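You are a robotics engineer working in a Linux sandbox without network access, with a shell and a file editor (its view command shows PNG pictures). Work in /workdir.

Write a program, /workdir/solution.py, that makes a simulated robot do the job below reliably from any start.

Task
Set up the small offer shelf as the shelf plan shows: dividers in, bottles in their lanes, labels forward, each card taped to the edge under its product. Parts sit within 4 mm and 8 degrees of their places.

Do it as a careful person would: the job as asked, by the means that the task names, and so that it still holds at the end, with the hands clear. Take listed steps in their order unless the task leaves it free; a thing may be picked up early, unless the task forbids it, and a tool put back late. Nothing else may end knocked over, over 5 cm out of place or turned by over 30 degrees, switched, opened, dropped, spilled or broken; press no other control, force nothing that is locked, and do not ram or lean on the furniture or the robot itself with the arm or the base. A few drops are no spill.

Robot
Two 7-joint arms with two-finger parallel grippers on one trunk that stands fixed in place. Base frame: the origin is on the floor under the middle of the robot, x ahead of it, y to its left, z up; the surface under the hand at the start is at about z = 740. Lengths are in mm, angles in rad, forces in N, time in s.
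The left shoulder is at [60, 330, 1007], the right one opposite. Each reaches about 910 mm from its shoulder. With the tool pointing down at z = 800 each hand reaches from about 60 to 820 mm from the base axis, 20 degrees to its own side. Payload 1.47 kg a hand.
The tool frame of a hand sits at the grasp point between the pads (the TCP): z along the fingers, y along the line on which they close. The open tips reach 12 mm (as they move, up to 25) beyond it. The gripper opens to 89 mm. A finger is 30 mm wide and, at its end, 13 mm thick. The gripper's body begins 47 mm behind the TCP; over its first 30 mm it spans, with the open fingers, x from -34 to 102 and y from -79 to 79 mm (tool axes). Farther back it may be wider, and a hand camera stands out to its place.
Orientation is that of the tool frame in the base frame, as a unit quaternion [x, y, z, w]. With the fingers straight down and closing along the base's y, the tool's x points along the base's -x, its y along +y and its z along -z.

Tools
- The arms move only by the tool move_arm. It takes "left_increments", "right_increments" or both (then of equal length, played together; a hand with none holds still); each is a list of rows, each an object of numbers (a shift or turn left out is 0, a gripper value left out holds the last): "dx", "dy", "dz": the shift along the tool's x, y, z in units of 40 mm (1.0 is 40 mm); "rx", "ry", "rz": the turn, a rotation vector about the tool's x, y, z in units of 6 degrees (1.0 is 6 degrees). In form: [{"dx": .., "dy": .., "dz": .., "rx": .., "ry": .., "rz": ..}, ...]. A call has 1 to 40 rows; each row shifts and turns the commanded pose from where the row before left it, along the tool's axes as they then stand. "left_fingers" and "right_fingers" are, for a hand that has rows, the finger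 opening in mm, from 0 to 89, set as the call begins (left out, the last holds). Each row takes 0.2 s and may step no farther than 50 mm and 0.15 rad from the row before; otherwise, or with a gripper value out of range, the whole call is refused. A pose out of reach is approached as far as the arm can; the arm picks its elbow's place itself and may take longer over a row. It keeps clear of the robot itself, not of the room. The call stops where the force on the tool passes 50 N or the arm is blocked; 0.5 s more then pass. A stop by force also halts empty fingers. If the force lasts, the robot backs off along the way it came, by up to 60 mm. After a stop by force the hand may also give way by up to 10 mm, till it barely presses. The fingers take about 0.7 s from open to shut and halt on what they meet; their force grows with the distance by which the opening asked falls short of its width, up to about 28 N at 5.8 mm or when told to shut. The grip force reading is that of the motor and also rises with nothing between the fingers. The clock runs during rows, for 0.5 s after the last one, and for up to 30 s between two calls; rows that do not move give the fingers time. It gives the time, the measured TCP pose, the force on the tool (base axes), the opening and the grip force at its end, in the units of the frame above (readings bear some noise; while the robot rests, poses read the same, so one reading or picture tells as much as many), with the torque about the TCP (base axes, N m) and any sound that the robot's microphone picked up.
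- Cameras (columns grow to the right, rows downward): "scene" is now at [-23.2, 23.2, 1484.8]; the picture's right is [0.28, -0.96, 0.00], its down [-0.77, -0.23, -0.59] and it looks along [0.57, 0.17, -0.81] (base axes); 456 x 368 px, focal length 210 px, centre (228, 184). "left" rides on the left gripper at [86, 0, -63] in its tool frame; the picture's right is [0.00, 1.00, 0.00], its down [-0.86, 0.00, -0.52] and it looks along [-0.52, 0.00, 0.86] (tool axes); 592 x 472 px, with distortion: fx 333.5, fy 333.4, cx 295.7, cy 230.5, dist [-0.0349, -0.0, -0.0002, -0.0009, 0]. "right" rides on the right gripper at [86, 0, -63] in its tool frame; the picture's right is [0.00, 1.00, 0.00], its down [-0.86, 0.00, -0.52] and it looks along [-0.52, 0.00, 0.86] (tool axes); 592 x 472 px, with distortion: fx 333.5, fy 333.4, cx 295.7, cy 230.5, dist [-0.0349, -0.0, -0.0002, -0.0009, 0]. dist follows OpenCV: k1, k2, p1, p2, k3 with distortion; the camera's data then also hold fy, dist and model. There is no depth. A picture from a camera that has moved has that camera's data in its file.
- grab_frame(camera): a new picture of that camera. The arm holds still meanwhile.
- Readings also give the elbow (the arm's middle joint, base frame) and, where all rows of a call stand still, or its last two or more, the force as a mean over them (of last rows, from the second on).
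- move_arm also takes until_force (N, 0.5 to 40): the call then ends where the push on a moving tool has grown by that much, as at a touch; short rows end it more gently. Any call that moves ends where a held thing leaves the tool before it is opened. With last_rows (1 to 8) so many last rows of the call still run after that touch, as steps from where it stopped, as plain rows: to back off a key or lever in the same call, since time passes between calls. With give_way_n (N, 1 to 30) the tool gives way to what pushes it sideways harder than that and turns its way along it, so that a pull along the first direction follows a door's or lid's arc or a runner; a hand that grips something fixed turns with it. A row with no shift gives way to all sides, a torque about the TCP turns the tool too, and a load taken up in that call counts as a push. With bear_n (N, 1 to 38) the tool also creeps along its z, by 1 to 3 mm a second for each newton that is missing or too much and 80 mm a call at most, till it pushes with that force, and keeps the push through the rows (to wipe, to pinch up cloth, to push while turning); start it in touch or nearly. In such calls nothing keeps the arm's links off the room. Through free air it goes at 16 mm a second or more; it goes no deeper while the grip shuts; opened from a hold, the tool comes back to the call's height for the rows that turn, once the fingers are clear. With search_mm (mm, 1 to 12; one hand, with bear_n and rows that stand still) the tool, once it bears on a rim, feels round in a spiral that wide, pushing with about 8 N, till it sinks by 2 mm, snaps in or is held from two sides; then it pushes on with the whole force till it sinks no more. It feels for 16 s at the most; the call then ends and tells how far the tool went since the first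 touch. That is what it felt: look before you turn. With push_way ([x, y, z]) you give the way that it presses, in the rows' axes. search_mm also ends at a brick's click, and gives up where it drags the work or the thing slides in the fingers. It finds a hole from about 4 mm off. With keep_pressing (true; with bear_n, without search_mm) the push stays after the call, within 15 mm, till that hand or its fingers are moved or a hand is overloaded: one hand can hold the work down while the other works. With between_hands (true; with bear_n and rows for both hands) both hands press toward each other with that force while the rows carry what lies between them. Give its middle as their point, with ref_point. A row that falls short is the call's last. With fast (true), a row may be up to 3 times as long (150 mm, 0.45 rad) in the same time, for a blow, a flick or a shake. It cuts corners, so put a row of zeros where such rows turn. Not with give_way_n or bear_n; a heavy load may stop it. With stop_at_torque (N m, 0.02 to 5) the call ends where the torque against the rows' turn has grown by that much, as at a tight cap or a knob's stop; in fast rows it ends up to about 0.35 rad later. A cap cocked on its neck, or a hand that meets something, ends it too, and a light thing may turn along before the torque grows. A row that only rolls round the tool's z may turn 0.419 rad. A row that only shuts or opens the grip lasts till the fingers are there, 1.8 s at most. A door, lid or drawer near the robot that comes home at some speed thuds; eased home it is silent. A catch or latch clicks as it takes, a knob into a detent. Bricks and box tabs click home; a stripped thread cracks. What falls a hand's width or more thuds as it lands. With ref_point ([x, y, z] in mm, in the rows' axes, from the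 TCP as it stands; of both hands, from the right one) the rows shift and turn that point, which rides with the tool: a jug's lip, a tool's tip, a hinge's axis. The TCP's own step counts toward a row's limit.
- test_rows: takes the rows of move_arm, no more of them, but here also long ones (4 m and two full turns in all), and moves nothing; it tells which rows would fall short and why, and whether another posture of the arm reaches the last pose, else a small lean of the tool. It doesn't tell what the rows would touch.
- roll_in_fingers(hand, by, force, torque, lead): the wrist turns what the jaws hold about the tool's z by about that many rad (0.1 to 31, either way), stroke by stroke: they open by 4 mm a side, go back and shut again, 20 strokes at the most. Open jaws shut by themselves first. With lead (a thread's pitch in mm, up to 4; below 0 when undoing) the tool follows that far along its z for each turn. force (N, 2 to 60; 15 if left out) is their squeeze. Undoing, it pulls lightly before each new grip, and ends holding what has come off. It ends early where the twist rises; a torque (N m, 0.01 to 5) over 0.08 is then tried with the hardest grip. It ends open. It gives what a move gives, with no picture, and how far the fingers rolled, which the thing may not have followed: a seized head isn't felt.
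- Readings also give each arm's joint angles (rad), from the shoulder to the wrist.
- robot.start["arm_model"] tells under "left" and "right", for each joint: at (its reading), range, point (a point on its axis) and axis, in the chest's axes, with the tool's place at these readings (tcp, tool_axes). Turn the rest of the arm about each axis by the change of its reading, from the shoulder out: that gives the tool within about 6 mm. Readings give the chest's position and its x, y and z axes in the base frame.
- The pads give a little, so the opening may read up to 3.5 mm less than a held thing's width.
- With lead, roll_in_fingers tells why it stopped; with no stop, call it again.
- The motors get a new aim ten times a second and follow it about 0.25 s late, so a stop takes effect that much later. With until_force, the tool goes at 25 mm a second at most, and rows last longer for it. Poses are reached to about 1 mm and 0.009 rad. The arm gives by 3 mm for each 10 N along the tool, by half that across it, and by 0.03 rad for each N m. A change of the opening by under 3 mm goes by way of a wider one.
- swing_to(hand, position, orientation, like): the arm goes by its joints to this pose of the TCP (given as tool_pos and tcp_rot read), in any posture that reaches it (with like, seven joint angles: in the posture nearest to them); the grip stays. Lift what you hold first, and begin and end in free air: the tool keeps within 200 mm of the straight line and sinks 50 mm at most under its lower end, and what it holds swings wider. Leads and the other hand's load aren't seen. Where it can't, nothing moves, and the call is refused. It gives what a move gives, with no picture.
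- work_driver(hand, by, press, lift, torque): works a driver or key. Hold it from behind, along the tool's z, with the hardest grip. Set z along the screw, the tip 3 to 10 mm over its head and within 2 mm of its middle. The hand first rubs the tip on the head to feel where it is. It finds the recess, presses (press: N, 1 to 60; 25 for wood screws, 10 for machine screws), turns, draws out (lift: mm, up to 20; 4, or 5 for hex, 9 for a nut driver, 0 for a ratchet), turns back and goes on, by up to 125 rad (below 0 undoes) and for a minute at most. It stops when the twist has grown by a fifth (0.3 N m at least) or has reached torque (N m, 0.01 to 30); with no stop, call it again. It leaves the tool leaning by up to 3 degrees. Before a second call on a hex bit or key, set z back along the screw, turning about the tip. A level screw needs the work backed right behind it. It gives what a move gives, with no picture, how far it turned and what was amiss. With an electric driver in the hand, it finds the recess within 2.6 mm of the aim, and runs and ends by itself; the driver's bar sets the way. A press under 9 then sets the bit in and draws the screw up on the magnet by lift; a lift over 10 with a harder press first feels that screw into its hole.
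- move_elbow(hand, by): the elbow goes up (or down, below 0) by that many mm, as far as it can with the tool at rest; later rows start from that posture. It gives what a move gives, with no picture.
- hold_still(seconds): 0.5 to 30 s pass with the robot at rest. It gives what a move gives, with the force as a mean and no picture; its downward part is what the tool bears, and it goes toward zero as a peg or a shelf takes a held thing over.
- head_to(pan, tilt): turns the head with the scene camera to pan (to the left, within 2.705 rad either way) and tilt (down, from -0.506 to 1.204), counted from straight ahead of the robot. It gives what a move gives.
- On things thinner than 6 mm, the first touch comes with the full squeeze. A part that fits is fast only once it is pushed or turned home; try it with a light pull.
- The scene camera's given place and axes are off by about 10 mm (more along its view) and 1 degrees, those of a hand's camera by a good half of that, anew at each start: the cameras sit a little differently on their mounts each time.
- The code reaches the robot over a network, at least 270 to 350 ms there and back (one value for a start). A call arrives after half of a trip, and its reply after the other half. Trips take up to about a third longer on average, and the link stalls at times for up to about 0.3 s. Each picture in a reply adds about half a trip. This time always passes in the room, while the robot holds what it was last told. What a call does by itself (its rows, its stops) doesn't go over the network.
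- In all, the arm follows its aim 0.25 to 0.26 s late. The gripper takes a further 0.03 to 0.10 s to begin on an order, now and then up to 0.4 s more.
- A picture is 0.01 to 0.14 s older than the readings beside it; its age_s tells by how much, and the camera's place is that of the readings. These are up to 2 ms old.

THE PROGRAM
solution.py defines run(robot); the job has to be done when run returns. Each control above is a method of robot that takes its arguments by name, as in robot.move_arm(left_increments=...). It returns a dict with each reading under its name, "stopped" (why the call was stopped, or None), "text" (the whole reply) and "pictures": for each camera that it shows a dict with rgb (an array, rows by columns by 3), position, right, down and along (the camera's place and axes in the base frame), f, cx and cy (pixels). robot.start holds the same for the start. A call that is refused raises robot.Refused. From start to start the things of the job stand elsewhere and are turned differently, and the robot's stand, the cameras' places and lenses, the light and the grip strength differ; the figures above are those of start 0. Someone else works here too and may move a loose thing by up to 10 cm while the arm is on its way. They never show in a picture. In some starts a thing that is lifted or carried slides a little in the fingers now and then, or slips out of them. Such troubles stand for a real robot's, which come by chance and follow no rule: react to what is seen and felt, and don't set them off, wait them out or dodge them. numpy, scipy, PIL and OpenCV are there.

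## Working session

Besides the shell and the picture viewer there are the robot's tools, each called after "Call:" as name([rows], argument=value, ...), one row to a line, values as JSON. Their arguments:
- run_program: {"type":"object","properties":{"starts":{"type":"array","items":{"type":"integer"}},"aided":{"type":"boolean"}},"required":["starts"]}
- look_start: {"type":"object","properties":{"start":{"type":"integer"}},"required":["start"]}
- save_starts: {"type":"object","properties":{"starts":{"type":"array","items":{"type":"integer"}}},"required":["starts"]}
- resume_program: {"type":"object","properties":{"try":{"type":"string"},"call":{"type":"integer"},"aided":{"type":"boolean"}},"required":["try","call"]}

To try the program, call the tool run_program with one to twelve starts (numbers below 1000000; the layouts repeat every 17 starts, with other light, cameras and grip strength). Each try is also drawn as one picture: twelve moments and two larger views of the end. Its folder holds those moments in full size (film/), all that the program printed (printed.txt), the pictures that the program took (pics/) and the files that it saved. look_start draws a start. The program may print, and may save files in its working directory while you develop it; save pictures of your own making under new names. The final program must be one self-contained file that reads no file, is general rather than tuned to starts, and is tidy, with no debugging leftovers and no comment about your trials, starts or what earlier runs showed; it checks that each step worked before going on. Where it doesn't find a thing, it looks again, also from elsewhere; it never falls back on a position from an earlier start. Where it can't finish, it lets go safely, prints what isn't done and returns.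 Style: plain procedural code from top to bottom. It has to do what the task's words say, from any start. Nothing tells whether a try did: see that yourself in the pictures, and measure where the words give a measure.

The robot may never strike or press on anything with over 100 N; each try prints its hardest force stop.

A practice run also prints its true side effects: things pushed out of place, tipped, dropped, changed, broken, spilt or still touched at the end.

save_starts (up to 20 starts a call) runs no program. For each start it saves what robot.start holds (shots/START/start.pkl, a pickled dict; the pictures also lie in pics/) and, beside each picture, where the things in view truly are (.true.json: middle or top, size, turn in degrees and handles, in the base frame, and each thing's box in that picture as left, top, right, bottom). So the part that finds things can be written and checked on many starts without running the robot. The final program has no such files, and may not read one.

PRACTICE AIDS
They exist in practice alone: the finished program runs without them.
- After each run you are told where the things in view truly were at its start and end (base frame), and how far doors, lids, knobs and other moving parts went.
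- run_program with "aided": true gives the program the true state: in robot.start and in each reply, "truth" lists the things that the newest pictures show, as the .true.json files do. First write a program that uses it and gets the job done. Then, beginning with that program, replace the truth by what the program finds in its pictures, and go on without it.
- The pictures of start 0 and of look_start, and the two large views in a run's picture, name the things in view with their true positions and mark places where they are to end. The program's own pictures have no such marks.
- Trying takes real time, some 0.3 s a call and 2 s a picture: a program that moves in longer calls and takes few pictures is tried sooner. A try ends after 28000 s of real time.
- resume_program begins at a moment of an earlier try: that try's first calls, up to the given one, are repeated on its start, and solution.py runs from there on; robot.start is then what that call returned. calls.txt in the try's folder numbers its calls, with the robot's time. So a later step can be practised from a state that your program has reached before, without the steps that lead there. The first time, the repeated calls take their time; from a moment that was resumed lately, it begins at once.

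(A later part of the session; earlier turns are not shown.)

```bash
cd /workdir; cat src/e_shelf.py src/f_colour.py src/g_fit.py
```

```text
# ---------------------------------------------------------------- fitting outlines to pictures

BRIGHTER, DARKER, ANY, DARK_LINE = range(4)


def stroke(start, end, outward, look, spacing=6.0):
    """An edge as rows of: a point, the way along it, the way out across it, and how it looks from inside out."""
    start, end = np.array(start, float), np.array(end, float)
    points = np.linspace(start, end, max(2, round(np.linalg.norm(end - start) / spacing)))
    return np.hstack([points, np.tile([*unit(end - start), *outward, look], (len(points), 1))])


def find_edges(view, pose, outline, reach, colour=None):
    """Where the picture shows the outline, with the colour inside it: (the points seen, their pixels, the normals there)."""
    points = apply(pose, outline[:, :3])
    pixels = project(view, points)
    along = project(view, points + outline[:, 3:6] @ pose[:3, :3].T) - pixels
    along /= np.maximum(np.linalg.norm(along, axis=1, keepdims=True), 1e-9)
    normals = along[:, ::-1] * (-1, 1)
    normals *= np.sign(((project(view, points + outline[:, 6:9] @ pose[:3, :3].T) - pixels) * normals).sum(1))[:, None]
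    steps = np.arange(-reach - 3, reach + 3.01, 0.25)
    across = pixels[:, None] + steps[:, None] * normals[:, None]
    profile = np.mean([sample(view.rgb, across + k * along[:, None], cv2.INTER_CUBIC) for k in (-2, -1, 0, 1, 2)], 0)
    profile /= np.maximum(profile.mean((1, 2), keepdims=True), 0) + 20
    slope = gaussian_filter1d(profile, 3, axis=1, order=1) * 4
    answers = [slope.mean(2), -slope.mean(2), np.sqrt((slope ** 2).mean(2)),
               gaussian_filter1d(profile.mean(2), 4, axis=1, order=2) * 40]
    answer = np.choose(outline[:, 9:].astype(int), answers)[:, 12:-12]
    steps, rows = steps[12:-12], np.arange(len(outline))
    peaks = (answer[:, 1:-1] > answer[:, :-2]) & (answer[:, 1:-1] >= answer[:, 2:])
    merit = np.minimum(answer[:, 1:-1], 0.25) * peaks * np.exp(-0.5 * (steps[1:-1] / reach) ** 2)
    if colour is not None:
        shown = sample(feature(view, colour), across)
        inside = np.max([shown[:, 13 - k:-13 - k] for k in (4, 8, 12)], 0)
        merit *= np.clip(0.35 + inside - 0.8 * shown[:, 23:-3], 0.1, 1)
    best = merit.argmax(1) + 1
    before, peak, after = (answer[rows, best + k] for k in (-1, 0, 1))
    offset = steps[best] + 0.125 * (before - after) / np.minimum(before - 2 * peak + after, -1e-9)
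    seen = (merit.max(1) > 0.012) & (sample(view.clear, across[:, [8, -9]]).min(1) > 0.99)
    return outline[seen, :3], (pixels + normals * offset[:, None])[seen], normals[seen]


def visible(view, pose, outline, room=None):
    points = apply(pose, outline[:, :3])
    shown = sample(view.clear, project(view, points)) > 0.99
    return outline[shown if room is None else shown & in_sight(view.eye, points, room)]


def misses(view, pose, edges):
    points, pixels, normals = edges
    return ((project(view, apply(pose, points)) - pixels) * normals).sum(1)


# ---------------------------------------------------------------- the shelf

def shelf_outline(eye):
    """The shelf's edges that show from the eye, in its own frame."""
    parts = [stroke((28, y, 0), (125, y, 0), (0, side, 0), BRIGHTER, 8)
             for side in (-1, 1) for y in PITCH * np.arange(-2, 3) + side * 3.7]
    parts += [stroke((x, -205, z), (x, 205, z), outward, look, 8) for x, z, outward, look, shown in (
        (0, 0, (-1, 0, 0), BRIGHTER, eye[0] > 5), (DECK_DEPTH, 0, (1, 0, 0), BRIGHTER, eye[0] < 140),
        (21.2, 0, (1, 0, 0), DARK_LINE, True), (146.9, 40.9, (0, 0, -1), BRIGHTER, eye[0] < 100)) if shown]
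    return np.vstack(parts)


def spot_shelf(view, near, span):
    """The shelf's rough pose within the span round a pose: a blue deck with five dark slots. None if there is none."""
    logs = np.log(view.rgb + 8)
    blue = logs[..., 2] - logs[..., 0]
    grey = logs.mean(2)
    xs, ys = np.arange(-60, 200, 3.0), np.arange(-279, 280, 3.0)
    x, y = np.meshgrid(xs, ys, indexing="ij")
    deck = (x > 0) & (x < DECK_DEPTH) & (np.abs(y) < DECK_HALF)
    around = (x < -30) | (x > DECK_DEPTH) | (np.abs(y) > DECK_HALF + 12)
    slots = deck & (x > 21) & (x < 135) & (np.abs(wrap(y / PITCH * 2 * np.pi)) < 0.2)
    best = (0.25, None)
    for yaw in np.radians(np.arange(-span[1], span[1] + 1, 2)):
        frame = near @ turn(0, 0, yaw)
        wide = [np.arange(axis[0] - span[0], axis[-1] + span[0] + 1, 3.0) for axis in (xs, ys)]
        pixels = project(view, apply(frame, grid(*wide, (0,)))).reshape(len(wide[0]), len(wide[1]), 2)
        seen = sample(view.clear, pixels) > 0.99
        flat_blue, flat_grey = sample(blue, pixels), sample(grey, pixels)
        blueness = np.clip((flat_blue - np.percentile(flat_blue[seen], 25) - 0.1) * 5, 0, 1)
        lines = np.clip((cv2.blur(flat_grey, (9, 1)) - flat_grey) * 3, 0, 1)
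        score = sum(cv2.matchTemplate((image * seen).astype(np.float32), pattern.astype(np.float32), cv2.TM_CCORR)
                    for image, pattern in ((blueness, deck / deck.sum() - around / around.sum()), (lines, slots / slots.sum())))
        row, column = np.unravel_index(score.argmax(), score.shape)
        if score.max() > best[0]:
            best = (score.max(), frame @ shift(3 * row - span[0], 3 * column - span[0], 0))
    return best[1]


def fit_shelf(views, start):
    """Fits the shelf's pose and the errors of both camera mounts: (share of its edges seen, pose, errors)."""
    def placed(values):
        errors = dict(zip(HANDS, (values[4:10], values[10:])))
        return start @ upright(*values[:3], values[3] / 300), [mounted(view, errors[view.camera]) for view in views]

    def residuals(values):
        shelf, moved = placed(values)
        return np.concatenate([misses(view, shelf, edges) for view, edges in zip(moved, found)] + [values / slack])

    values, slack = np.zeros(16), np.array([15, 15, 3] + [15] * 13)
    for reach in (14, 10, 7, 5, 3, 2, 2):
        shelf, moved = placed(values)
        shown = [visible(view, shelf, shelf_outline(apply(inverse(shelf), view.eye))) for view in moved]
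        found = [find_edges(view, shelf, outline, reach) for view, outline in zip(moved, shown)]
        values = least_squares(residuals, values, loss="cauchy", f_scale=max(0.4, reach / 4), max_nfev=12).x
    return np.sum(np.abs(residuals(values)) < 0.8) / (sum(map(len, shown)) + 50), placed(values)[0], values[4:]


def calibrate(views):
    """Sets the shelf's pose and the errors of the camera mounts from the views. False if they do not agree on them."""
    fits = [fit_shelf(views, world.shelf @ shift(x, 0, 0)) for x in (0, -12, -24, 12)]
    world.dbg = [round(f[0], 2) for f in fits]
    share, shelf, errors = max(fits, key=lambda each: each[0])
    if share < 0.58:
        return False
    world.shelf = shelf
    world.mount.update(left=errors[:6], right=errors[6:])
    return True


# ---------------------------------------------------------------- colours, and searching by them

TABLE_COLOUR = np.array([180, 175, 155], np.float32)

# Hue in degrees, saturation and brightness as ranges, in a picture balanced to the table's colour.
COLOURS = {
    "floor wash": ((20, 35), (0.60, 1), (50, 400)), "floor wash cap": ((5, 28), (0.17, 0.58), (35, 150)),
    "surface cleaner": ((112, 152), (0.12, 0.42), (80, 400)), "surface cleaner cap": ((140, 176), (0.2, 0.65), (30, 135)),
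    "bath cleaner": ((-48, -12), (0.27, 1), (30, 400)), "bath cleaner cap": ((24, 41), (0.19, 0.42), (185, 400)),
    "toilet gel": ((174, 200), (0.45, 1), (30, 400)), "toilet gel cap": ((35, 47), (0.55, 1), (140, 400)),
    "header": ((85, 140), (0.2, 0.7), (20, 110)), "yellow": ((50, 66), (0.5, 1), (70, 400)),
    "wood": ((26, 42), (0.33, 0.62), (45, 190)),
}


def balance(view):
    """Scales the view's colours so that the table has its usual one."""
    points = on_shelf(0, 0, 0) + grid(range(-160, 440, 12), range(-640, 380, 12), (-DECK_HEIGHT,))
    pixels = project(view, points)
    colours = sample(view.rgb, pixels[(sample(view.clear, pixels) > 0.99) & in_sight(view.eye, points, screens(view))])
    known = world.cast.get(view.camera)
    if known is not None:
        colours = colours[np.abs(np.log((colours + 1) / (colours[:, 1:2] + 1) / known)).max(1) < 0.07]
    if len(colours) > 60:
        table = np.percentile(colours, 65, axis=0)
        world.cast.setdefault(view.camera, table / table[1])
    else:
        table = world.cast.get(view.camera, TABLE_COLOUR / 175) * np.percentile(view.rgb[..., 1], 70)
    view.rgb = (view.rgb * TABLE_COLOUR / table).astype(np.float32)
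    return view


def within(values, bounds, soft):
    return np.clip(np.minimum(values - bounds[0], bounds[1] + soft * (bounds[1] == 1) - values) / soft + 0.5, 0, 1)


def feature(view, name):
    """A picture, 0 to 1, of how well each pixel answers to the name."""
    if name not in view.features:
        rgb = cv2.GaussianBlur(view.rgb, (0, 0), 0.7) + 1
        hue, saturation, value = cv2.split(cv2.cvtColor(rgb, cv2.COLOR_RGB2HSV))
        if name in ("white line", "white patch"):
            blue, reach = rgb[..., 2], 17 if name == "white line" else 111
            around = cv2.morphologyEx(cv2.medianBlur(blue, 5), cv2.MORPH_OPEN, np.ones((reach, reach), np.uint8))
            image = np.clip((0.92 - around / blue) / 0.12, 0, 1) * np.clip((blue - 130) / 50, 0, 1)
            image *= np.clip((0.15 - saturation) / 0.06, 0, 1)
        elif name == "ink":
            image = np.clip((175 - rgb[..., 2]) / 80, 0, 1)
        else:
            hues, saturations, values = COLOURS[name]
            image = (within((hue + 90) % 360 - 90, hues, (hues[1] - hues[0]) / 3) * within(saturation, saturations, 0.08)
                     * within(value, values, 25))
        view.features[name] = image.astype(np.float32)
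    return view.features[name]


def unexplained(view, room, known):
    """The view with the depth to which each pixel sees freely: none where it shows one of the known boxes."""
    pixels = grid(*(np.arange(1.5, size, 4) for size in view.clear.shape))[:, ::-1]
    rays = cv2.undistortPoints((pixels - view.centre)[:, None] / view.focal, np.eye(3), view.distortion)[:, 0]
    rays = np.pad(rays, ((0, 0), (0, 1)), constant_values=1) @ view.pose[:3, :3].T
    depth = depths(view.eye, rays, room)
    if known:
        depth[depths(view.eye, rays, as_room(known)) < depth + 1] = 0
    depth = depth.reshape(len(view.clear) // 4, -1).repeat(4, 0).repeat(4, 1)
    return SimpleNamespace(**{**vars(view), "depth": (depth + 8) * (view.clear > 0.99)})


def likeness(views, pattern, poses):
    """How well each pose fits the pattern: rows of a feature, its weight, its points and the side it shows on, or 0."""
    score = np.zeros(len(poses))
    for name, weight, points, side in pattern:
        spots = np.asarray(points, float) @ poses[:, :3, :3].transpose(0, 2, 1) + poses[:, None, :3, 3]
        total, count = np.zeros((2, *spots.shape[:2]), np.float32)
        for view in views:
            pixels, away = project(view, spots), (spots - view.eye) @ view.pose[:3, 2]
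            seen = (sample(view.depth, pixels, cv2.INTER_NEAREST) > away) & (away > 20)
            if side:
                way = view.eye - poses[:, :3, 3]
                seen &= (side * (way * poses[:, :3, 0]).sum(1) > 0.2 * np.linalg.norm(way, axis=1))[:, None]
            total += seen * sample(feature(view, name), pixels)
            count += seen
        score += weight * (total / np.maximum(count, 1 if side else min(len(views), 2))).mean(1)
    return score


def strayed(pose, steps):
    """The pose shifted and turned in its own frame by each row of steps."""
    moves = np.tile(np.eye(4), (len(steps), 1, 1))
    moves[:, :3, 3], moves[:, :3, :3] = steps[:, :3], Rotation.from_rotvec(steps[:, 3:]).as_matrix()
    return pose @ moves


def best_poses(views, pattern, poses, spread, count):
    """The likeliest few of the poses that differ from each other, each improved by trying others round it."""
    rng, found = np.random.default_rng(0), []
    scores = np.concatenate([likeness(views, pattern, part) for part in np.array_split(poses, len(poses) // 4000 + 1)])
    middle = np.mean([np.mean(points, 0) for _, _, points, _ in pattern], 0)
    for _ in range(count):
        pose = poses[scores.argmax()]
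        apart = np.linalg.norm((poses - pose)[:, :3] @ np.append(middle, 1), axis=1)
        scores[(apart < 22) & (np.abs(poses[:, :3, 0] @ pose[:3, 0]) > 0.7)] = -9
        for scale in (1, 0.7, 0.5, 0.3):
            steps = np.vstack([np.zeros(6), rng.normal(size=(120, 6)) * spread * scale])
            trials = strayed(pose @ shift(*middle), steps) @ shift(*-middle)
            likely = likeness(views, pattern, trials)
            pose = trials[likely.argmax()]
        found.append((likely.max(), pose))
    return sorted(found, key=lambda each: -each[0])


def placed_at(spots, attitudes):
    poses = np.tile(attitudes, (len(spots), 1, 1, 1))
    poses[:, :, :3, 3] += spots[:, None]
    return poses.reshape(-1, 4, 4)


# ---------------------------------------------------------------- the plan

PLAN_LEAN, PLAN_PITCH = 0.436, 88.0


def read_plan(views):
    """Finds the plan behind the shelf and reads its products from left to right. False if it cannot be read."""
    def drawn(ys, heights):
        return apply(turn(0, PLAN_LEAN, 0), grid((0,), np.ravel(ys), heights))

    lanes = PLAN_PITCH * (1.5 - np.arange(4))
    pattern = [("ink", 0.5, drawn(np.add.outer(lanes, (-26, -10, 14)), (156, 168)), 0),
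               ("ink", -0.5, drawn(np.add.outer(PLAN_PITCH * np.arange(-2, 3), (-16, 4)), (156, 168)), 0),
               ("ink", 0.5, np.vstack([drawn((-187, 187), (8, 30)), drawn(lanes, (84,))]), 0),
               ("ink", -0.5, drawn((-201, -172, -60, 60, 172, 201), (8, 30)), 0)]
    views = [unexplained(view, as_room(shelf_boxes()), []) for view in views]
    poses = world.shelf @ placed_at(grid(range(200, 380, 8), range(-200, 201, 8), (0,)),
                                    [turn(0, 0, yaw) for yaw in np.radians(range(-24, 25, 4))])
    score, pose = best_poses(views, pattern, poses, np.array([5, 5, 0, 0, 0, 0.04]), 6)[0]
    shown = np.array([[likeness(views, [(product, 1, drawn(y + np.arange(-24, 15, 4), range(154, 173, 4)), 0)], pose[None])[0]
                       for product in PRODUCTS] for y in lanes])
    order = max(itertools.permutations(range(4)), key=lambda each: shown[range(4), each].sum())
    if score < 0.3 or shown[range(4), order].min() < 0.25:
        return False
    world.plan, world.lanes = pose @ turn(0, PLAN_LEAN, 0), [PRODUCTS[i] for i in order]
    return True


# ---------------------------------------------------------------- what the things look like

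# Heights on a bottle's shoulder and cap, with the half depth and the half width there.
FOOT = ((0, 15.2, 24.0), (4, 18.3, 27.0))
SHOULDERS = {
    "floor wash": ((98, 18.3, 27.2), (105, 17.6, 26.5), (112, 16.4, 24.5), (124.5, 13.7, 14.9)),
    "surface cleaner": ((105, 18.3, 27.2), (112, 18, 26.6), (117, 17.1, 24.6), (121, 15.5, 21.4), (124.5, 13.3, 14.8)),
    "bath cleaner": ((105, 18.3, 27.2), (112, 18.1, 26.9), (117, 17.5, 25.7), (121, 16.8, 22.7), (124.5, 14.2, 15.4)),
    "toilet gel": ((85, 18.3, 27.2), (97, 17.7, 26), (105, 16.7, 24.4), (112, 15.2, 21), (124.5, 13.7, 13.8)),
}
CAP = ((131.1, 13.5, 13.5), (152, 13.5, 13.5), (153, 12.6, 12.6))
SQUARENESS = 3.6
# The half width, the foot and the top of the front label (side -1) and of the back label.
LABELS = {-1: (21, 15.8, 86), 1: (19.1, 18.5, 82.9)}


@functools.cache
def rings(levels):
    """Points round a bottle at each level; its section goes from round at the neck to nearly square."""
    angles, points = np.linspace(0, 2 * np.pi, 40, endpoint=False), []
    for z, depth, width in levels:
        power = 2 / np.interp(width, (13.5, 27), (2, SQUARENESS))
        x, y = (np.sign(part) * np.abs(part) ** power for part in (np.cos(angles), np.sin(angles)))
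        points.append(np.column_stack([depth * x, width * y, np.full(len(x), z)]))
    return np.vstack(points)


def on_label(side, ys, zs):
    y, z = grid(ys, zs).T
    return np.column_stack([side * 19.1 * (1 - np.abs(y / 27) ** SQUARENESS) ** (1 / SQUARENESS), y, z])


def divider_face(x):
    arc = np.exp(1j * np.linspace(0, np.pi / 2, 6)) * 13 + (42.5 - 13j)
    return np.array([(x, side * spot.real, spot.imag) for side in (-1, 1) for spot in (*arc, 55.5 - 55j)])


def silhouette(view, pose, points):
    """The outline of the convex hull of the points, and its corners in the picture."""
    pixels = project(view, apply(pose, points)).astype(np.float32)
    loop = cv2.convexHull(pixels, returnPoints=False)[:, 0]
    loop = np.append(loop, loop[0])
    length = np.append(0, np.cumsum(np.linalg.norm(np.diff(pixels[loop], axis=0), axis=1)))
    at = np.arange(0, length[-1] - 0.2, max(4, length[-1] / 120))
    spots, ahead = (np.column_stack([np.interp(at + k, length, axis) for axis in points[loop].T]) for k in (0, 0.2))
    ways = [way / np.linalg.norm(way, axis=1, keepdims=True) for way in (ahead - spots, spots - points.mean(0))]
    return np.column_stack([spots, *ways, np.full(len(at), ANY)]), pixels[loop]


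def outlines(thing, view, pose):
    """The thing's edges that show in the view, each with the colour inside it."""
    eye = apply(inverse(pose), view.eye)
    side = 1 if eye[0] > 0 else -1
    if thing.kind == "divider":
        faces = divider_face(2.5 * side), divider_face(-2.5 * side)
        return [(silhouette(view, pose, points)[0], None) for points in (np.vstack(faces), faces[0])[:1 + (abs(eye[0]) > 20)]]
    if thing.kind == "card":
        if eye[0] > -0.2 * np.linalg.norm(eye):
            return [(silhouette(view, pose, grid((-0.4, 0.4), (-45, 45), (-64, 0)))[0], None)]
        bands = (("header", 0, -15.4), (thing.product, -15.4, -32), ("yellow", -32, -64))
        parts = [(stroke((-0.4, y, top - 2), (-0.4, y, foot + 2), (0, y, 0), ANY, 2.5), colour)
                 for colour, top, foot in bands for y in (-45, 45)]
        return parts + [(stroke((-0.4, -42, z), (-0.4, 42, z), (0, 0, up), ANY, 4), colour) for colour, z, up in (
            ("header", 0, 1), ("header", -15.4, -1), ("yellow", -32, 1), ("yellow", -64, -1))]
    cap, corners = silhouette(view, pose, rings(CAP))
    body = silhouette(view, pose, rings(FOOT + SHOULDERS[thing.product]))[0]
    uncovered = [cv2.pointPolygonTest(corners, tuple(pixel), True) < -2 for pixel in project(view, apply(pose, body[:, :3]))]
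    parts = [(cap, thing.product + " cap"), (body[uncovered], thing.product)]
    half, low, high = LABELS[side]
    for ys, zs, along, inward in (((-half, half), np.arange(low + 3, high, 6), (0, 0, 1), (0, -1, 0)),
                                  (np.linspace(3 - half, half - 3, 8), (low, high), (0, 1, 0), (0, 0, -1))):
        spots = on_label(side, ys, zs)
        normals = spots * (1, 0.35, 0)
        facing = ((eye - spots) * normals).sum(1) / np.linalg.norm(eye - spots, axis=1) / np.linalg.norm(normals, axis=1)
        rows = np.column_stack([spots, np.tile(along, (len(spots), 1)), np.sign(spots - (0, 0, 50)) * inward, np.full(len(spots), ANY)])
        parts.append((rows[facing > 0.2], thing.product))
    return parts


# ---------------------------------------------------------------- fitting a thing to pictures

# How far a pose may stray from a guess: along x, y and z in mm, and about them in rad.
STANDING = np.array([30, 30, 0.4, 0.003, 0.003, 1.0])
LEANING = np.array([30, 30, 0.4, 0.003, 0.05, 1.0])
LOOSE = np.array([30, 30, 30, 0.5, 0.5, 0.5])


def edges_of(thing, view, pose, reach, room):
    """The edges of the thing that are found in the view, and how many could have been."""
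    found, expected = [], 0
    for outline, colour in outlines(thing, view, pose):
        outline = visible(view, pose, outline, room) if len(outline) else outline
        if len(outline):
            found.append(find_edges(view, pose, outline, reach, colour))
            expected += len(outline)
    return [np.vstack(part) for part in zip(*found)] or [np.zeros((0, width)) for width in (3, 2, 2)], expected


def refine(thing, views, guess, slack, frame=None, reaches=(10, 6, 4, 3, 2, 2)):
    """Moves the guess, in the frame or its own, until the thing's edges lie on those in the views.

    Gives the pose, the share of all edges that agree with it, and for each view how many do and how many could.
    """
    frame = guess if frame is None else frame
    to_frame, rooms = inverse(frame) @ guess, [screens(view, thing) for view in views]

    def placed(values):
        return frame @ shift(*values[:3] * slack[:3]) @ turn(*values[3:] * slack[3:]) @ to_frame

    def residuals(values):
        pose = placed(values)
        return [misses(view, pose, edges) for view, (edges, _) in zip(views, found)]

    values = np.zeros(6)
    for reach in reaches:
        found = [edges_of(thing, view, placed(values), reach, room) for view, room in zip(views, rooms)]
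        miss, step = np.concatenate(residuals(values)), np.zeros(6)
        slopes = np.column_stack([(np.concatenate(residuals(values + probe)) - miss) * 1e3 for probe in np.eye(6) / 1e3])
        for scale in np.array([1, 0.7, 0.5, 0.4]) * max(reach / 2, 1.5):
            weighted = slopes.T / (1 + ((miss + slopes @ step) / scale) ** 2) / max(reach, 4)
            step = np.linalg.solve(weighted @ slopes + np.eye(6), -weighted @ miss - values)
        values = values + step
    agree = np.array([np.sum(np.abs(miss) < 1) for miss in residuals(values)])
    expected = np.array([count for _, count in found])
    return SimpleNamespace(pose=placed(values), share=agree.sum() / (expected.sum() + 10), agree=agree, expected=expected)


def best_fit(thing, views, guesses, slack, frame=None):
    return max((refine(thing, views, guess, slack, frame) for guess in guesses), key=lambda fit: fit.share)
```

```bash
cd /workdir; cat src/g_hunt.py src/h_plan.py
```

```text
# ---------------------------------------------------------------- finding things

MIDDLE = {"bottle": (0, 0, 76), "divider": (0, 0, -27.5), "card": (0, 0, -32)}
# The heights of a thing's frame above the table, and above the deck, at which it can stand.
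LEVELS = {"bottle": ((0,), (0,)), "divider": ((63, 55), (43, 55)), "card": ((70,), (70,))}


def middle_of(thing):
    return apply(thing.pose, MIDDLE[thing.kind])


def over_deck(points):
    x, y, _ = apply(inverse(world.shelf), points).T
    return (x > 0) & (x < DECK_DEPTH) & (np.abs(y) < DECK_HALF)


def ground_under(points):
    return np.where(over_deck(points), world.shelf[2, 3], TABLE_Z)


def stands(pose):
    return tilt_of(pose) < 0.12


def slack_of(thing, pose):
    return LOOSE if not stands(pose) else STANDING if thing.kind == "bottle" else LEANING


def pattern_of(thing, standing):
    """The colours on a thing and round it; a search begins from the middle of the first row."""
    if thing.kind == "bottle":
        return [(thing.product, 0.3, grid((0,), (-19, 0, 19), (92, 104)), 0),
                (thing.product, 0.3, grid((0,), (-24, 24), (8, 35, 62)), 0),
                (thing.product + " cap", 0.4, grid((-6, 6), (-6, 6), (138, 149)), 0)]
    if thing.kind == "card":
        ys = np.linspace(-42, 42, 7)
        return [("header", 0.3, grid((0,), ys, (-3, -12.5)), -1), (thing.product, 0.45, grid((0,), ys, (-17.5, -30)), -1),
                ("yellow", 0.25, np.vstack([grid((0,), ys, (-33.7,)), grid((0,), (-43.5, 0, 43.5), (-39, -45))]), -1)]
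    if standing:
        return [("white line", 1.0, grid((0,), range(-48, 49, 8), (-1,)), 0),
                ("white line", -0.5, np.vstack([grid((0,), (-70, -62, 62, 70), (-1,)), grid((-9, 9), (-30, 0, 30), (2,))]), 0)]
    return [("white patch", 1.0, grid((0,), (-50, -25, 0, 25, 50), (-6, -27.5, -49)), 0),
            ("white patch", -0.8, np.vstack([grid((0,), (-64, 64), (-8, -27, -47)), grid((0,), (-40, 0, 40), (9, -64))]), 0)]


def look_alikes(thing, pose, standing):
    """The pose, and those that the thing's colours do not tell from it."""
    if thing.kind == "bottle":
        return [pose @ turn(0, 0, spin) for spin in (0, 0.8, 1.6, -0.8)]
    return [pose] if standing or thing.kind == "card" else [pose, pose @ shift(0, 0, -55) @ turn(np.pi, 0, 0)]


def set_level(thing, pose):
    """The pose set exactly upright at a height where the thing stands, if it is nearly so; else None."""
    point = pose[:3, 3]
    for level in ground_under(point) + np.array(LEVELS[thing.kind][int(over_deck(point))]):
        if stands(pose) and abs(point[2] - level) < 3.5:
            return upright(*point[:2], level, yaw_of(pose))
    return None


def hunt(thing, views, standing):
    """Searches the views for the thing, standing as things do at the start or lying anyhow. Gives a fit or None."""
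    pattern, thin = pattern_of(thing, standing), standing and thing.kind != "bottle"
    spots = apply(world.shelf, grid(range(-330, 480, 4 if thin else 8), range(-760, 560, 4 if thin else 8), (0,)))
    spots[:, 2] = ground_under(spots)
    core, yaws = pattern[0][2].mean(0), [turn(0, 0, yaw) for yaw in np.radians(range(0, 360, 10 if thin else 20))]
    if standing:
        spots[:, 2] += core[2] + np.where(over_deck(spots), *(levels[0] for levels in LEVELS[thing.kind][::-1]))
        attitudes, spread = np.array(yaws), np.array([2.5, 6, 0, 0, 0, 0.06] if thin else [4, 4, 0, 0, 0, 0.5])
    else:
        spots = np.vstack([spots + (0, 0, height) for height in ((20, 45, 70) if thing.kind == "bottle" else (3, 22, 42, 62))])
        tilts = [turn(0, tilt, 0) for tilt in (1.57, 1.9, 1.15, 0.7, 0.3)] + [turn(0, 1.57, 0) @ turn(0, 0, 0.5), turn(1.57, 0, 0)]
        attitudes, spread = np.array([yaw @ tilt for yaw in yaws for tilt in tilts]), np.array([5, 5, 5, 0.12, 0.12, 0.12])
    views = [unexplained(view, screens(view, thing), loose_boxes(thing)) for view in views]
    evidence = likeness(views, [(pattern[0][0], 1, [(0, 0, 0)], 0)], placed_at(spots, [np.eye(4)]))
    spots = spots[np.argsort(-evidence * np.random.default_rng(0).uniform(0.6, 1, len(spots)))[:200]]
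    fits = []
    for likely, pose in best_poses(views, pattern, placed_at(spots, attitudes @ shift(*-core)), spread, 4):
        if likely > 0.2 and (not fits or likely > 0.6 * fits[0].likely):
            seeing = [view for view in views if sample(view.clear, project(view, apply(pose, core))) > 0]
            seeing = sorted(seeing, key=lambda view: np.linalg.norm(view.eye - pose[:3, 3]))[:5] or views
            fit = best_fit(thing, seeing, look_alikes(thing, pose, standing), slack_of(thing, pose) if standing else LOOSE)
            fit.likely, fit.views = likeness(views, pattern, fit.pose[None])[0], seeing
            fits.append(fit)
    fit = max(fits, key=lambda each: each.share + each.likely, default=None)
    world.dbg = fit
    least = {"bottle": (0.45, 0.22), "divider": (0.55, 0.4), "card": (0.5, 0.35)}[thing.kind]
    return fit if fit and fit.share > least[0] and fit.likely > least[1] else None


def locate(thing, views, anyhow):
    """Sets the thing's pose from the views, if they show it."""
    fits = [hunt(thing, views, standing) for standing in (True, False)[:1 + anyhow]]
    fit = max(filter(None, fits), key=lambda each: each.share, default=None)
    if fit is None:
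        return
    level = set_level(thing, fit.pose)
    thing.pose = fit.pose if level is None else refine(thing, fit.views, level, slack_of(thing, level)).pose
    thing.views, thing.faced = fit.views[:2], False
    if level is not None and not over_deck(level[:3, 3]) and level[2, 3] > TABLE_Z + 60:
        half, height = ((25, 50), 22) if thing.kind == "divider" else ((15, 56), 16)
        world.stands.append(box(upright(*level[:2, 3], TABLE_Z, yaw_of(level)), (*half, 0), (-half[0], -half[1], height)))


def confirm(thing, views, slack=None):
    """Corrects the thing's pose by new views of it; raises where the last of them does not show it there."""
    spins = (0, 0.25, -0.25, 0.7, -0.7) if thing.kind == "bottle" and slack is None else (0,)
    fit = best_fit(thing, thing.views + views, [thing.pose @ turn(0, 0, spin) for spin in spins],
                   slack_of(thing, thing.pose) if slack is None else slack)
    note("confirm", thing, fit)
    if fit.agree[-1] < 0.45 * fit.expected[-1]:
        raise RuntimeError(f"the {name_of(thing)} is not where it was")
    thing.pose, thing.views = fit.pose, (thing.views + views)[-2:]


def read_label(thing, view):
    """Turns the bottle's frame so that its front is the side with the coloured label, if the view tells which that is."""
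    eye = apply(inverse(thing.pose), view.eye) - (0, 0, 60)
    side = 1 if eye[0] > 0 else -1
    spots = apply(thing.pose, on_label(side, range(-14, 15), range(51, 68)))
    pixels = project(view, spots)
    shown = (sample(view.clear, pixels) > 0.99) & in_sight(view.eye, spots, screens(view, thing))
    if abs(eye[0]) < 0.35 * np.linalg.norm(eye) or shown.mean() < 0.9:
        return
    colours = sample(cv2.GaussianBlur(view.rgb, (0, 0), 1.2), pixels[shown]) + 1
    colours /= colours.mean(1, keepdims=True)
    gaudy = np.ptp(colours, axis=1).mean() + 3 * np.linalg.norm(colours.std(0))
    if not 0.22 < gaudy < 0.38:
        thing.faced = True
        if (gaudy > 0.3) != (side < 0):
            thing.pose = thing.pose @ turn(0, 0, np.pi)


def hands_by_nearness(point):
    """Both hands, first the one that is nearer to the point or already at work."""
    return sorted(HANDS, key=lambda hand: np.linalg.norm(world.arm[hand].shoulder - point) + 80 * is_parked(hand))


def study(thing):
    """Looks closely at a thing's face before it is moved, and reads which way a bottle's label points."""
    seen = []
    for hand in hands_by_nearness(middle_of(thing)) * 2:
        park(OTHER[hand])
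        view = look_at_face(hand, thing, thing.pose, 260.0 if thing.kind == "bottle" else 220.0, seen)
        if view is not None:
            seen.append(view)
            confirm(thing, [view])
            if thing.kind == "bottle":
                read_label(thing, view)
            if thing.faced or thing.kind != "bottle":
                return


def look_round(x, y, eyes):
    """Views of a spot of the table, given in the shelf's frame, from eyes given relative to it."""
    views, target = [], on_shelf(x, y, -50)
    hand = hands_by_nearness(target)[0]
    park(OTHER[hand])
    for eye in eyes:
        views.append(look(hand, on_shelf(x + eye[0], y + eye[1], eye[2]), target))
    return [view for view in views if view is not None]


def review(views, slack=None):
    """Checks each thing that shows well in the views, and forgets the place of one that is not there."""
    for thing in world.things:
        if thing.pose is not None:
            fit = refine(thing, views, thing.pose, slack_of(thing, thing.pose) if slack is None else slack(thing), reaches=(5, 3, 2, 2))
            note("review", thing, fit)
            if fit.expected.sum() > 100 and fit.share < 0.3:
                lose(thing, middle_of(thing))
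            elif fit.expected.sum() > 100 and fit.share > 0.5 and slack is not None:
                thing.pose = fit.pose


def lose(thing, near):
    thing.pose, thing.near, thing.views, thing.faced, thing.pressed = None, near, [], False, False


def lost_things():
    return [thing for thing in world.things if thing.pose is None and thing.searches < 4]


def search():
    """Looks for the things whose places are unknown: first where they were last, then all over the table."""
    near = apply(inverse(world.shelf), lost_things()[0].near)[:2]
    spots = sorted([(-90, 300), (220, 300), (-130, 0), (210, 0), (-90, -330), (200, -330), (50, -620)],
                   key=lambda spot: np.linalg.norm(near - spot))
    world.unseen = [box(np.eye(4), (180, -900, 0), (1200, 900, TABLE_Z + 160))]
    if any(thing.kind == "bottle" for thing in lost_things()):
        world.unseen.append(box(world.shelf, (0, -DECK_HALF, 0), (DECK_DEPTH, DECK_HALF, 160)))
    views = []
    try:
        for x, y in [near] + spots:
            new = look_round(x, y, ((-170, 0, 230), (30, 110, 300), (30, -110, 300)))
            if new:
                review(new)
                views = (views + new)[-9:]
                for thing in lost_things():
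                    locate(thing, views, anyhow=True)
            if not lost_things():
                break
    finally:
        world.unseen = []
        for thing in lost_things():
            thing.searches += 2


def survey():
    """Finds the shelf, the cameras' errors, the plan and the things."""
    world.unseen = [box(np.eye(4), (180, -900, 0), (1200, 900, 910)), box(np.eye(4), (630, -500, 0), (1200, 500, 1100))]
    for pan, offset in ((0.0, 0), (0.3, 30), (-0.3, -30)):
        for hand in HANDS:
            park(hand)
        world.shelf = None
        world.reading = world.robot.head_to(pan=pan, tilt=0.92)
        world.shelf = spot_shelf(photograph("scene"), shift(520, 0, TABLE_Z + DECK_HEIGHT), (270, 24))
        if world.shelf is None:
            continue
        world.unseen[1] = box(world.shelf @ shift(230, 0, 0) @ turn(0, PLAN_LEAN, 0), (-3, -400, -34), (60, 400, 270))
        views = []
        for hand, side in SIDE.items():
            park(OTHER[hand])
            for eye, target, roll in (((50, 80, 340), (70, 60, 0), 0), ((50, 130, 230), (75, 110, 0), -side * 1.7),
                                      ((50, 130, 230), (75, 110, 0), side * 1.7), ((-70, 90, 300), (210, 20, 30), None)):
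                view = look(hand, on_shelf(eye[0] + offset, side * eye[1], eye[2]), on_shelf(target[0], side * target[1], target[2]), roll)
                if view is not None and not views:
                    closer = spot_shelf(view, world.shelf, (75, 4))
                    world.shelf = world.shelf if closer is None else closer
                views += [view] * (view is not None)
        if len(views) > 5 and calibrate(views):
            views = [mounted(view, world.mount[view.camera]) for view in views]
            if read_plan(views):
                break
    else:
        raise RuntimeError("the shelf or its plan is not found")
    world.unseen = world.unseen[:1]
    rack = look_round(50, -350, ((-90, 0, 270), (70, 20, 290)))
    views += rack + look_round(-40, 330, ((-80, 0, 330),)) + look_round(220, 330, ((-50, 0, 340),))
    for thing in world.things:
        if thing.kind == "bottle":
            locate(thing, views, anyhow=False)
    if all(thing.pose is not None for thing in world.things if thing.kind == "bottle"):
        world.unseen = [box(np.eye(4), (180, -900, 0), (1200, 900, TABLE_Z + 75))]
    front = look_round(-120, 150, ((-190, -20, 130),)) + look_round(-120, 0, ((-190, 0, 130),)) + look_round(-120, -150, ((-190, 20, 130),))
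    for kind, among in (("card", front), ("divider", rack + views[4:8])):
        for thing in world.things:
            if thing.kind == kind and among:
                locate(thing, among, anyhow=False)
    world.unseen = []


# ---------------------------------------------------------------- choosing a hand and a grasp

LIFT = {"bottle": 28.0, "divider": 45.0, "card": 28.0}
BOTTLE_DEPTHS = (121.0, 77.0)


def slot_place(index):
    return world.shelf @ upright(SLOT_X, PITCH * (2 - index), 43.0, np.pi / 2)


def bottle_place(lane, x):
    return world.shelf @ shift(x, PITCH * (1.5 - lane), 0)


def card_place(lane):
    return world.shelf @ shift(-0.8, PITCH * (1.5 - lane), 6.8)


def grasp_at(pads, width, cost, play=24.0):
    """A grasp from the pose of the pads' middle, whose z points back along the fingers; play is the room they open to."""
    return SimpleNamespace(pose=pads @ shift(0, 0, 13) @ DOWN, width=width, cost=cost, play=play)


def face_grasps(offsets=(0,), leans=range(-40, 41, 10)):
    """Grasps on a divider's faces over its top edge."""
    return [grasp_at(shift(0, y, 12 * abs(lean) - 23) @ turn(0, 0, spin) @ turn(0, lean, 0), 5, abs(lean) / 2 + abs(y) / 100)
            for y in offsets for spin in (np.pi / 2, -np.pi / 2) for lean in np.radians(leans)]


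def grasps(thing):
    """The ways to grip a thing; one that has fallen has some more."""
    if thing.kind == "card":
        return [grasp_at(shift(0, 0, 6.8) @ turn(0, 0, spin), 0.9, cost, play)
                for cost, play in ((0, 23.0), (0.6, 11.0)) for spin in (np.pi / 2, -np.pi / 2)]
    if thing.kind == "divider":
        return face_grasps()
    options = [grasp_at(shift(0, 0, 143 + 4 * abs(lean)) @ turn(0, 0, spin) @ turn(0, lean, 0), 27, abs(lean) / 2 + 0.15 * abs(np.sin(spin)))
               for spin in np.radians(range(0, 360, 15)) for lean in np.radians((0, -10, -20, -30, -40, -48, 10, 20, 30))]
    if not stands(thing.pose):
        options += [grasp_at(shift(0, 0, 85) @ turn(0, 0, spin) @ turn(0, lean, 0) @ shift(0, 0, 8.5 * np.cos(lean)), width, 0.3, 20.0)
                    for spin, width in ((0, 54), (np.pi, 54), (np.pi / 2, 36.6), (-np.pi / 2, 36.6))
                    for lean in np.radians((-45, -60, -75, -90, 45, 60, 75, 90))]
    return options


def odd_grasps():
    """Grasps on a fallen divider that do not serve to set it into a slot: across its edges, or from an end or its foot."""
    across = [grasp_at(shift(0, y, -27.5) @ turn(0, face * np.pi / 2, 0) @ turn(0, 0, spin) @ shift(0, 0, 7.5), 55, 0, 16.0)
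              for y in (-38, 38) for face in (-1, 1) for spin in (np.pi / 2, -np.pi / 2)]
    return across + [grasp_at(shift(0, end * 40, -30) @ turn(-end * angle, 0, 0) @ turn(0, 0, spin), 5, 0.3)
                     for end in (-1, 1) for angle in np.radians((75, 100, 125, 145)) for spin in (np.pi / 2, -np.pi / 2)]


def entry(thing, place, room):
    """Where a carried thing waits, and is looked at, before it goes straight into its place."""
    if thing.kind != "bottle":
        return place @ shift(-12, 0, 85) if thing.kind == "card" else shift(0, 0, 58) @ place
    above = shift(0, 0, 28) @ place
    before = shift(*world.shelf[:3, 0] * (40 - apply(inverse(world.shelf), place[:3, 3])[0])) @ above
    free = gaps(carried(thing_balls(thing), [before]), room).min() > 5
    return before if free and over_deck(place[:3, 3]) else above


def reach_for(hand, thing, place, grasp):
    """The tool's pose on a thing; a standing divider has play enough for a slight lean toward the shoulder."""
    pose = place @ grasp.pose
    leaned = within_reach(hand, pose, (0, 0, 30), (0, 1, 2, 3, 4), 640) if thing.kind == "divider" and stands(place) else None
    return pose if leaned is None else leaned


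def effort(hand, thing, place, grasp, room, taking):
    """How hard it is to take or leave a thing there with that grasp; infinite where it cannot be done."""
    pose = reach_for(hand, thing, place, grasp) if taking else place @ grasp.pose
    if pose[2, 2] > -0.3 or stretch(hand, pose) > 644:
        return np.inf
    moved = shift(0, 0, LIFT[thing.kind]) @ pose if taking else entry(thing, place, room) @ grasp.pose
    poses = [pose, pose @ shift(0, 0, -35), moved]
    longest = max(stretch(hand, each) for each in poses)
    balls = hand_balls(grasp.width + (grasp.play if taking else 12))
    balls[balls[:, 2] > 0, 2] -= 3 if thing.kind == "bottle" else 8
    gap = gaps(carried(balls, poses), room).min()
    joints = easy_joints(hand, pose) if gap > 3 and longest < 644 else None
    if joints is None or gaps(link_balls(hand, joints), room).min() < 20:
        return np.inf
    return max(longest - 610, 0) / 50 + max(12 - gap, 0) / 15 + max(abs(joints[6]) - 2, 0) + 0.2 * abs(joints[4])


def costs_at(thing, place, options, taking):
    """What each of the options, a hand with a grasp, costs at the place; infinite where it does not work."""
    room = obstacles(thing)
    return np.array([effort(hand, thing, place, grasp, room, taking) + grasp.cost for hand, grasp in options])


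def stopovers(thing, near):
    """Free places where a thing can be set down to be taken anew."""
    yaws = [turn(0, 0, yaw) for yaw in np.radians(range(0, 360, 30))]
    if thing.kind == "card":
        places = [card_place(world.lanes.index(thing.product)) @ shift(0, 0, 4)]
    elif thing.kind == "divider":
        places = [slot_place(index) @ yaw for index in (2, 1, 3, 0, 4) for yaw in yaws[::6]]
    else:
        spots = grid(range(-150, 151, 50), range(-150, 151, 50), (TABLE_Z,)) + (*near[:2], 0)
        spots = [spot for spot in spots if cv2.pointPolygonTest(world.table, tuple(spot[:2]), True) > 10]
        spots = [shift(*spot) for spot in sorted(spots, key=lambda spot: np.linalg.norm(spot - near))]
        places = [spot @ yaw for spot in [bottle_place(lane, 45) for lane in (1, 2, 0, 3)] + spots[:12] for yaw in yaws]
        if not stands(thing.pose):
            height = 18.3 if abs(thing.pose[2, 0]) > 0.7 else 27.0
            lying = upright(0, 0, height, 0) @ turn(0, np.pi / 2, 0) @ turn(0, 0, (height > 20) * np.pi / 2) @ shift(0, 0, -76)
            places += [spot @ yaw @ lying @ over for spot in spots for yaw in yaws for over in yaws[::6]]
    room, balls = obstacles(thing), thing_balls(thing)
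    return [place for place in places if gaps(carried(balls, [shift(0, 0, 25) @ place]), room).min() > 12 * (thing.kind != "card")]


def plan_move(thing, goal):
    """The next legs toward the goal, best first, as (cost, hand, grasp, place): straight there or to a stopover."""
    options = list(itertools.product(HANDS, grasps(thing)))
    taking = costs_at(thing, thing.pose, options, True)
    legs = []
    for end in [goal, goal @ turn(0, 0, np.pi)][:1 + (thing.kind == "divider")]:
        leaving = costs_at(thing, end, options, False)
        legs += [(cost, *option, end) for cost, option in zip(taking + leaving, options) if cost < np.inf]
    first, second = ([i for i in np.argsort(costs)[:40] if costs[i] < np.inf] for costs in (taking, leaving))
    if thing.kind != "card" and first and second and min([leg[0] for leg in legs], default=9) > 2:
        for place in stopovers(thing, middle_of(thing)):
            down = taking[first] + costs_at(thing, place, [options[i] for i in first], False)
            if down.min() < np.inf and stands(place):
                up = (leaving[second] + costs_at(thing, place, [options[i] for i in second], True)).min()
                legs += [(1.5 + down.min() + up, *options[first[down.argmin()]], place)] * int(up < np.inf)
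            elif down.min() < np.inf and not any(stands(leg[3]) for leg in legs):
                leaned = [option for option in options if option[1].width > 30 and option[1].pose[2, 2] < -0.4]
                up = costs_at(thing, place, leaned, True).min()
                legs += [(6 + down.min() + up, *options[first[down.argmin()]], place)] * int(up < np.inf)
            if len(legs) > 40:
                break
    if thing.kind == "divider" and not stands(thing.pose):
        options = list(itertools.product(HANDS, odd_grasps()))
        legs += [(4 + cost, *option, None) for cost, option in zip(costs_at(thing, thing.pose, options, True), options) if cost < np.inf]
    return sorted(legs, key=lambda leg: leg[0])


def can_carry(hand, thing, grasp, place):
    """Whether there is a free way from taking the thing to its place's entry."""
    start, room = shift(0, 0, LIFT[thing.kind]) @ reach_for(hand, thing, thing.pose, grasp), obstacles(thing)
    joints = easy_joints(hand, start)
    balls = np.vstack([hand_balls(grasp.width), thing_balls(thing, inverse(grasp.pose))])
    return joints is not None and route(hand, start, entry(thing, place, room) @ grasp.pose, joints, balls, room, 30.0) is not None


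def meetings(hand):
    """Poses in the air at which the other hand can take a held divider by its top edge, each with that grasp."""
    held, other, room, found = world.grasp[hand], OTHER[hand], obstacles(), []
    holding = carried(hand_balls(held.width + 12), [held.pose])[0]
    for grasp in face_grasps((0, -16, 16, -30, 30), (0, -20, 20, -35, 35)):
        taking = carried(hand_balls(grasp.width + grasp.play), [grasp.pose, grasp.pose @ shift(0, 0, -30)]).reshape(-1, 4)
        apart = (np.linalg.norm(taking[:, None, :3] - holding[:, :3], axis=2) - taking[:, None, 3] - holding[:, 3]).min()
        down = held.pose[:3, 2] + grasp.pose[:3, 2]
        if apart < 5 or np.linalg.norm(down) < 1.1:
            continue
        level = turn(*Rotation.align_vectors([(0, 0, -1)], [unit(down)])[0].as_rotvec()) @ shift(0, 0, 27.5)
        for spot, yaw in itertools.product(grid((340, 420), (-120, 0, 120), (960, 1060)), np.radians(range(0, 360, 20))):
            place = upright(*spot, yaw) @ level
            tools = place @ held.pose, place @ grasp.pose
            if SIDE[hand] * (tools[1] - tools[0])[1, 2] < 0.7 * np.linalg.norm((tools[1] - tools[0])[:3, 2]):
                continue
            joints = [easy_joints(*pair) for pair in zip((hand, other), tools)]
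            if all(each is not None for each in joints) and gaps(carried(hand_balls(40), tools), room).min() > 40:
                found.append((grasp.cost + sum(abs(q[4]) / 3 + max(abs(q[6]) - 2, 0) for q in joints) + spot[2] / 500, place, grasp))
        if len(found) > 30:
            break
    return [option[1:] for option in sorted(found, key=lambda option: option[0])]
```

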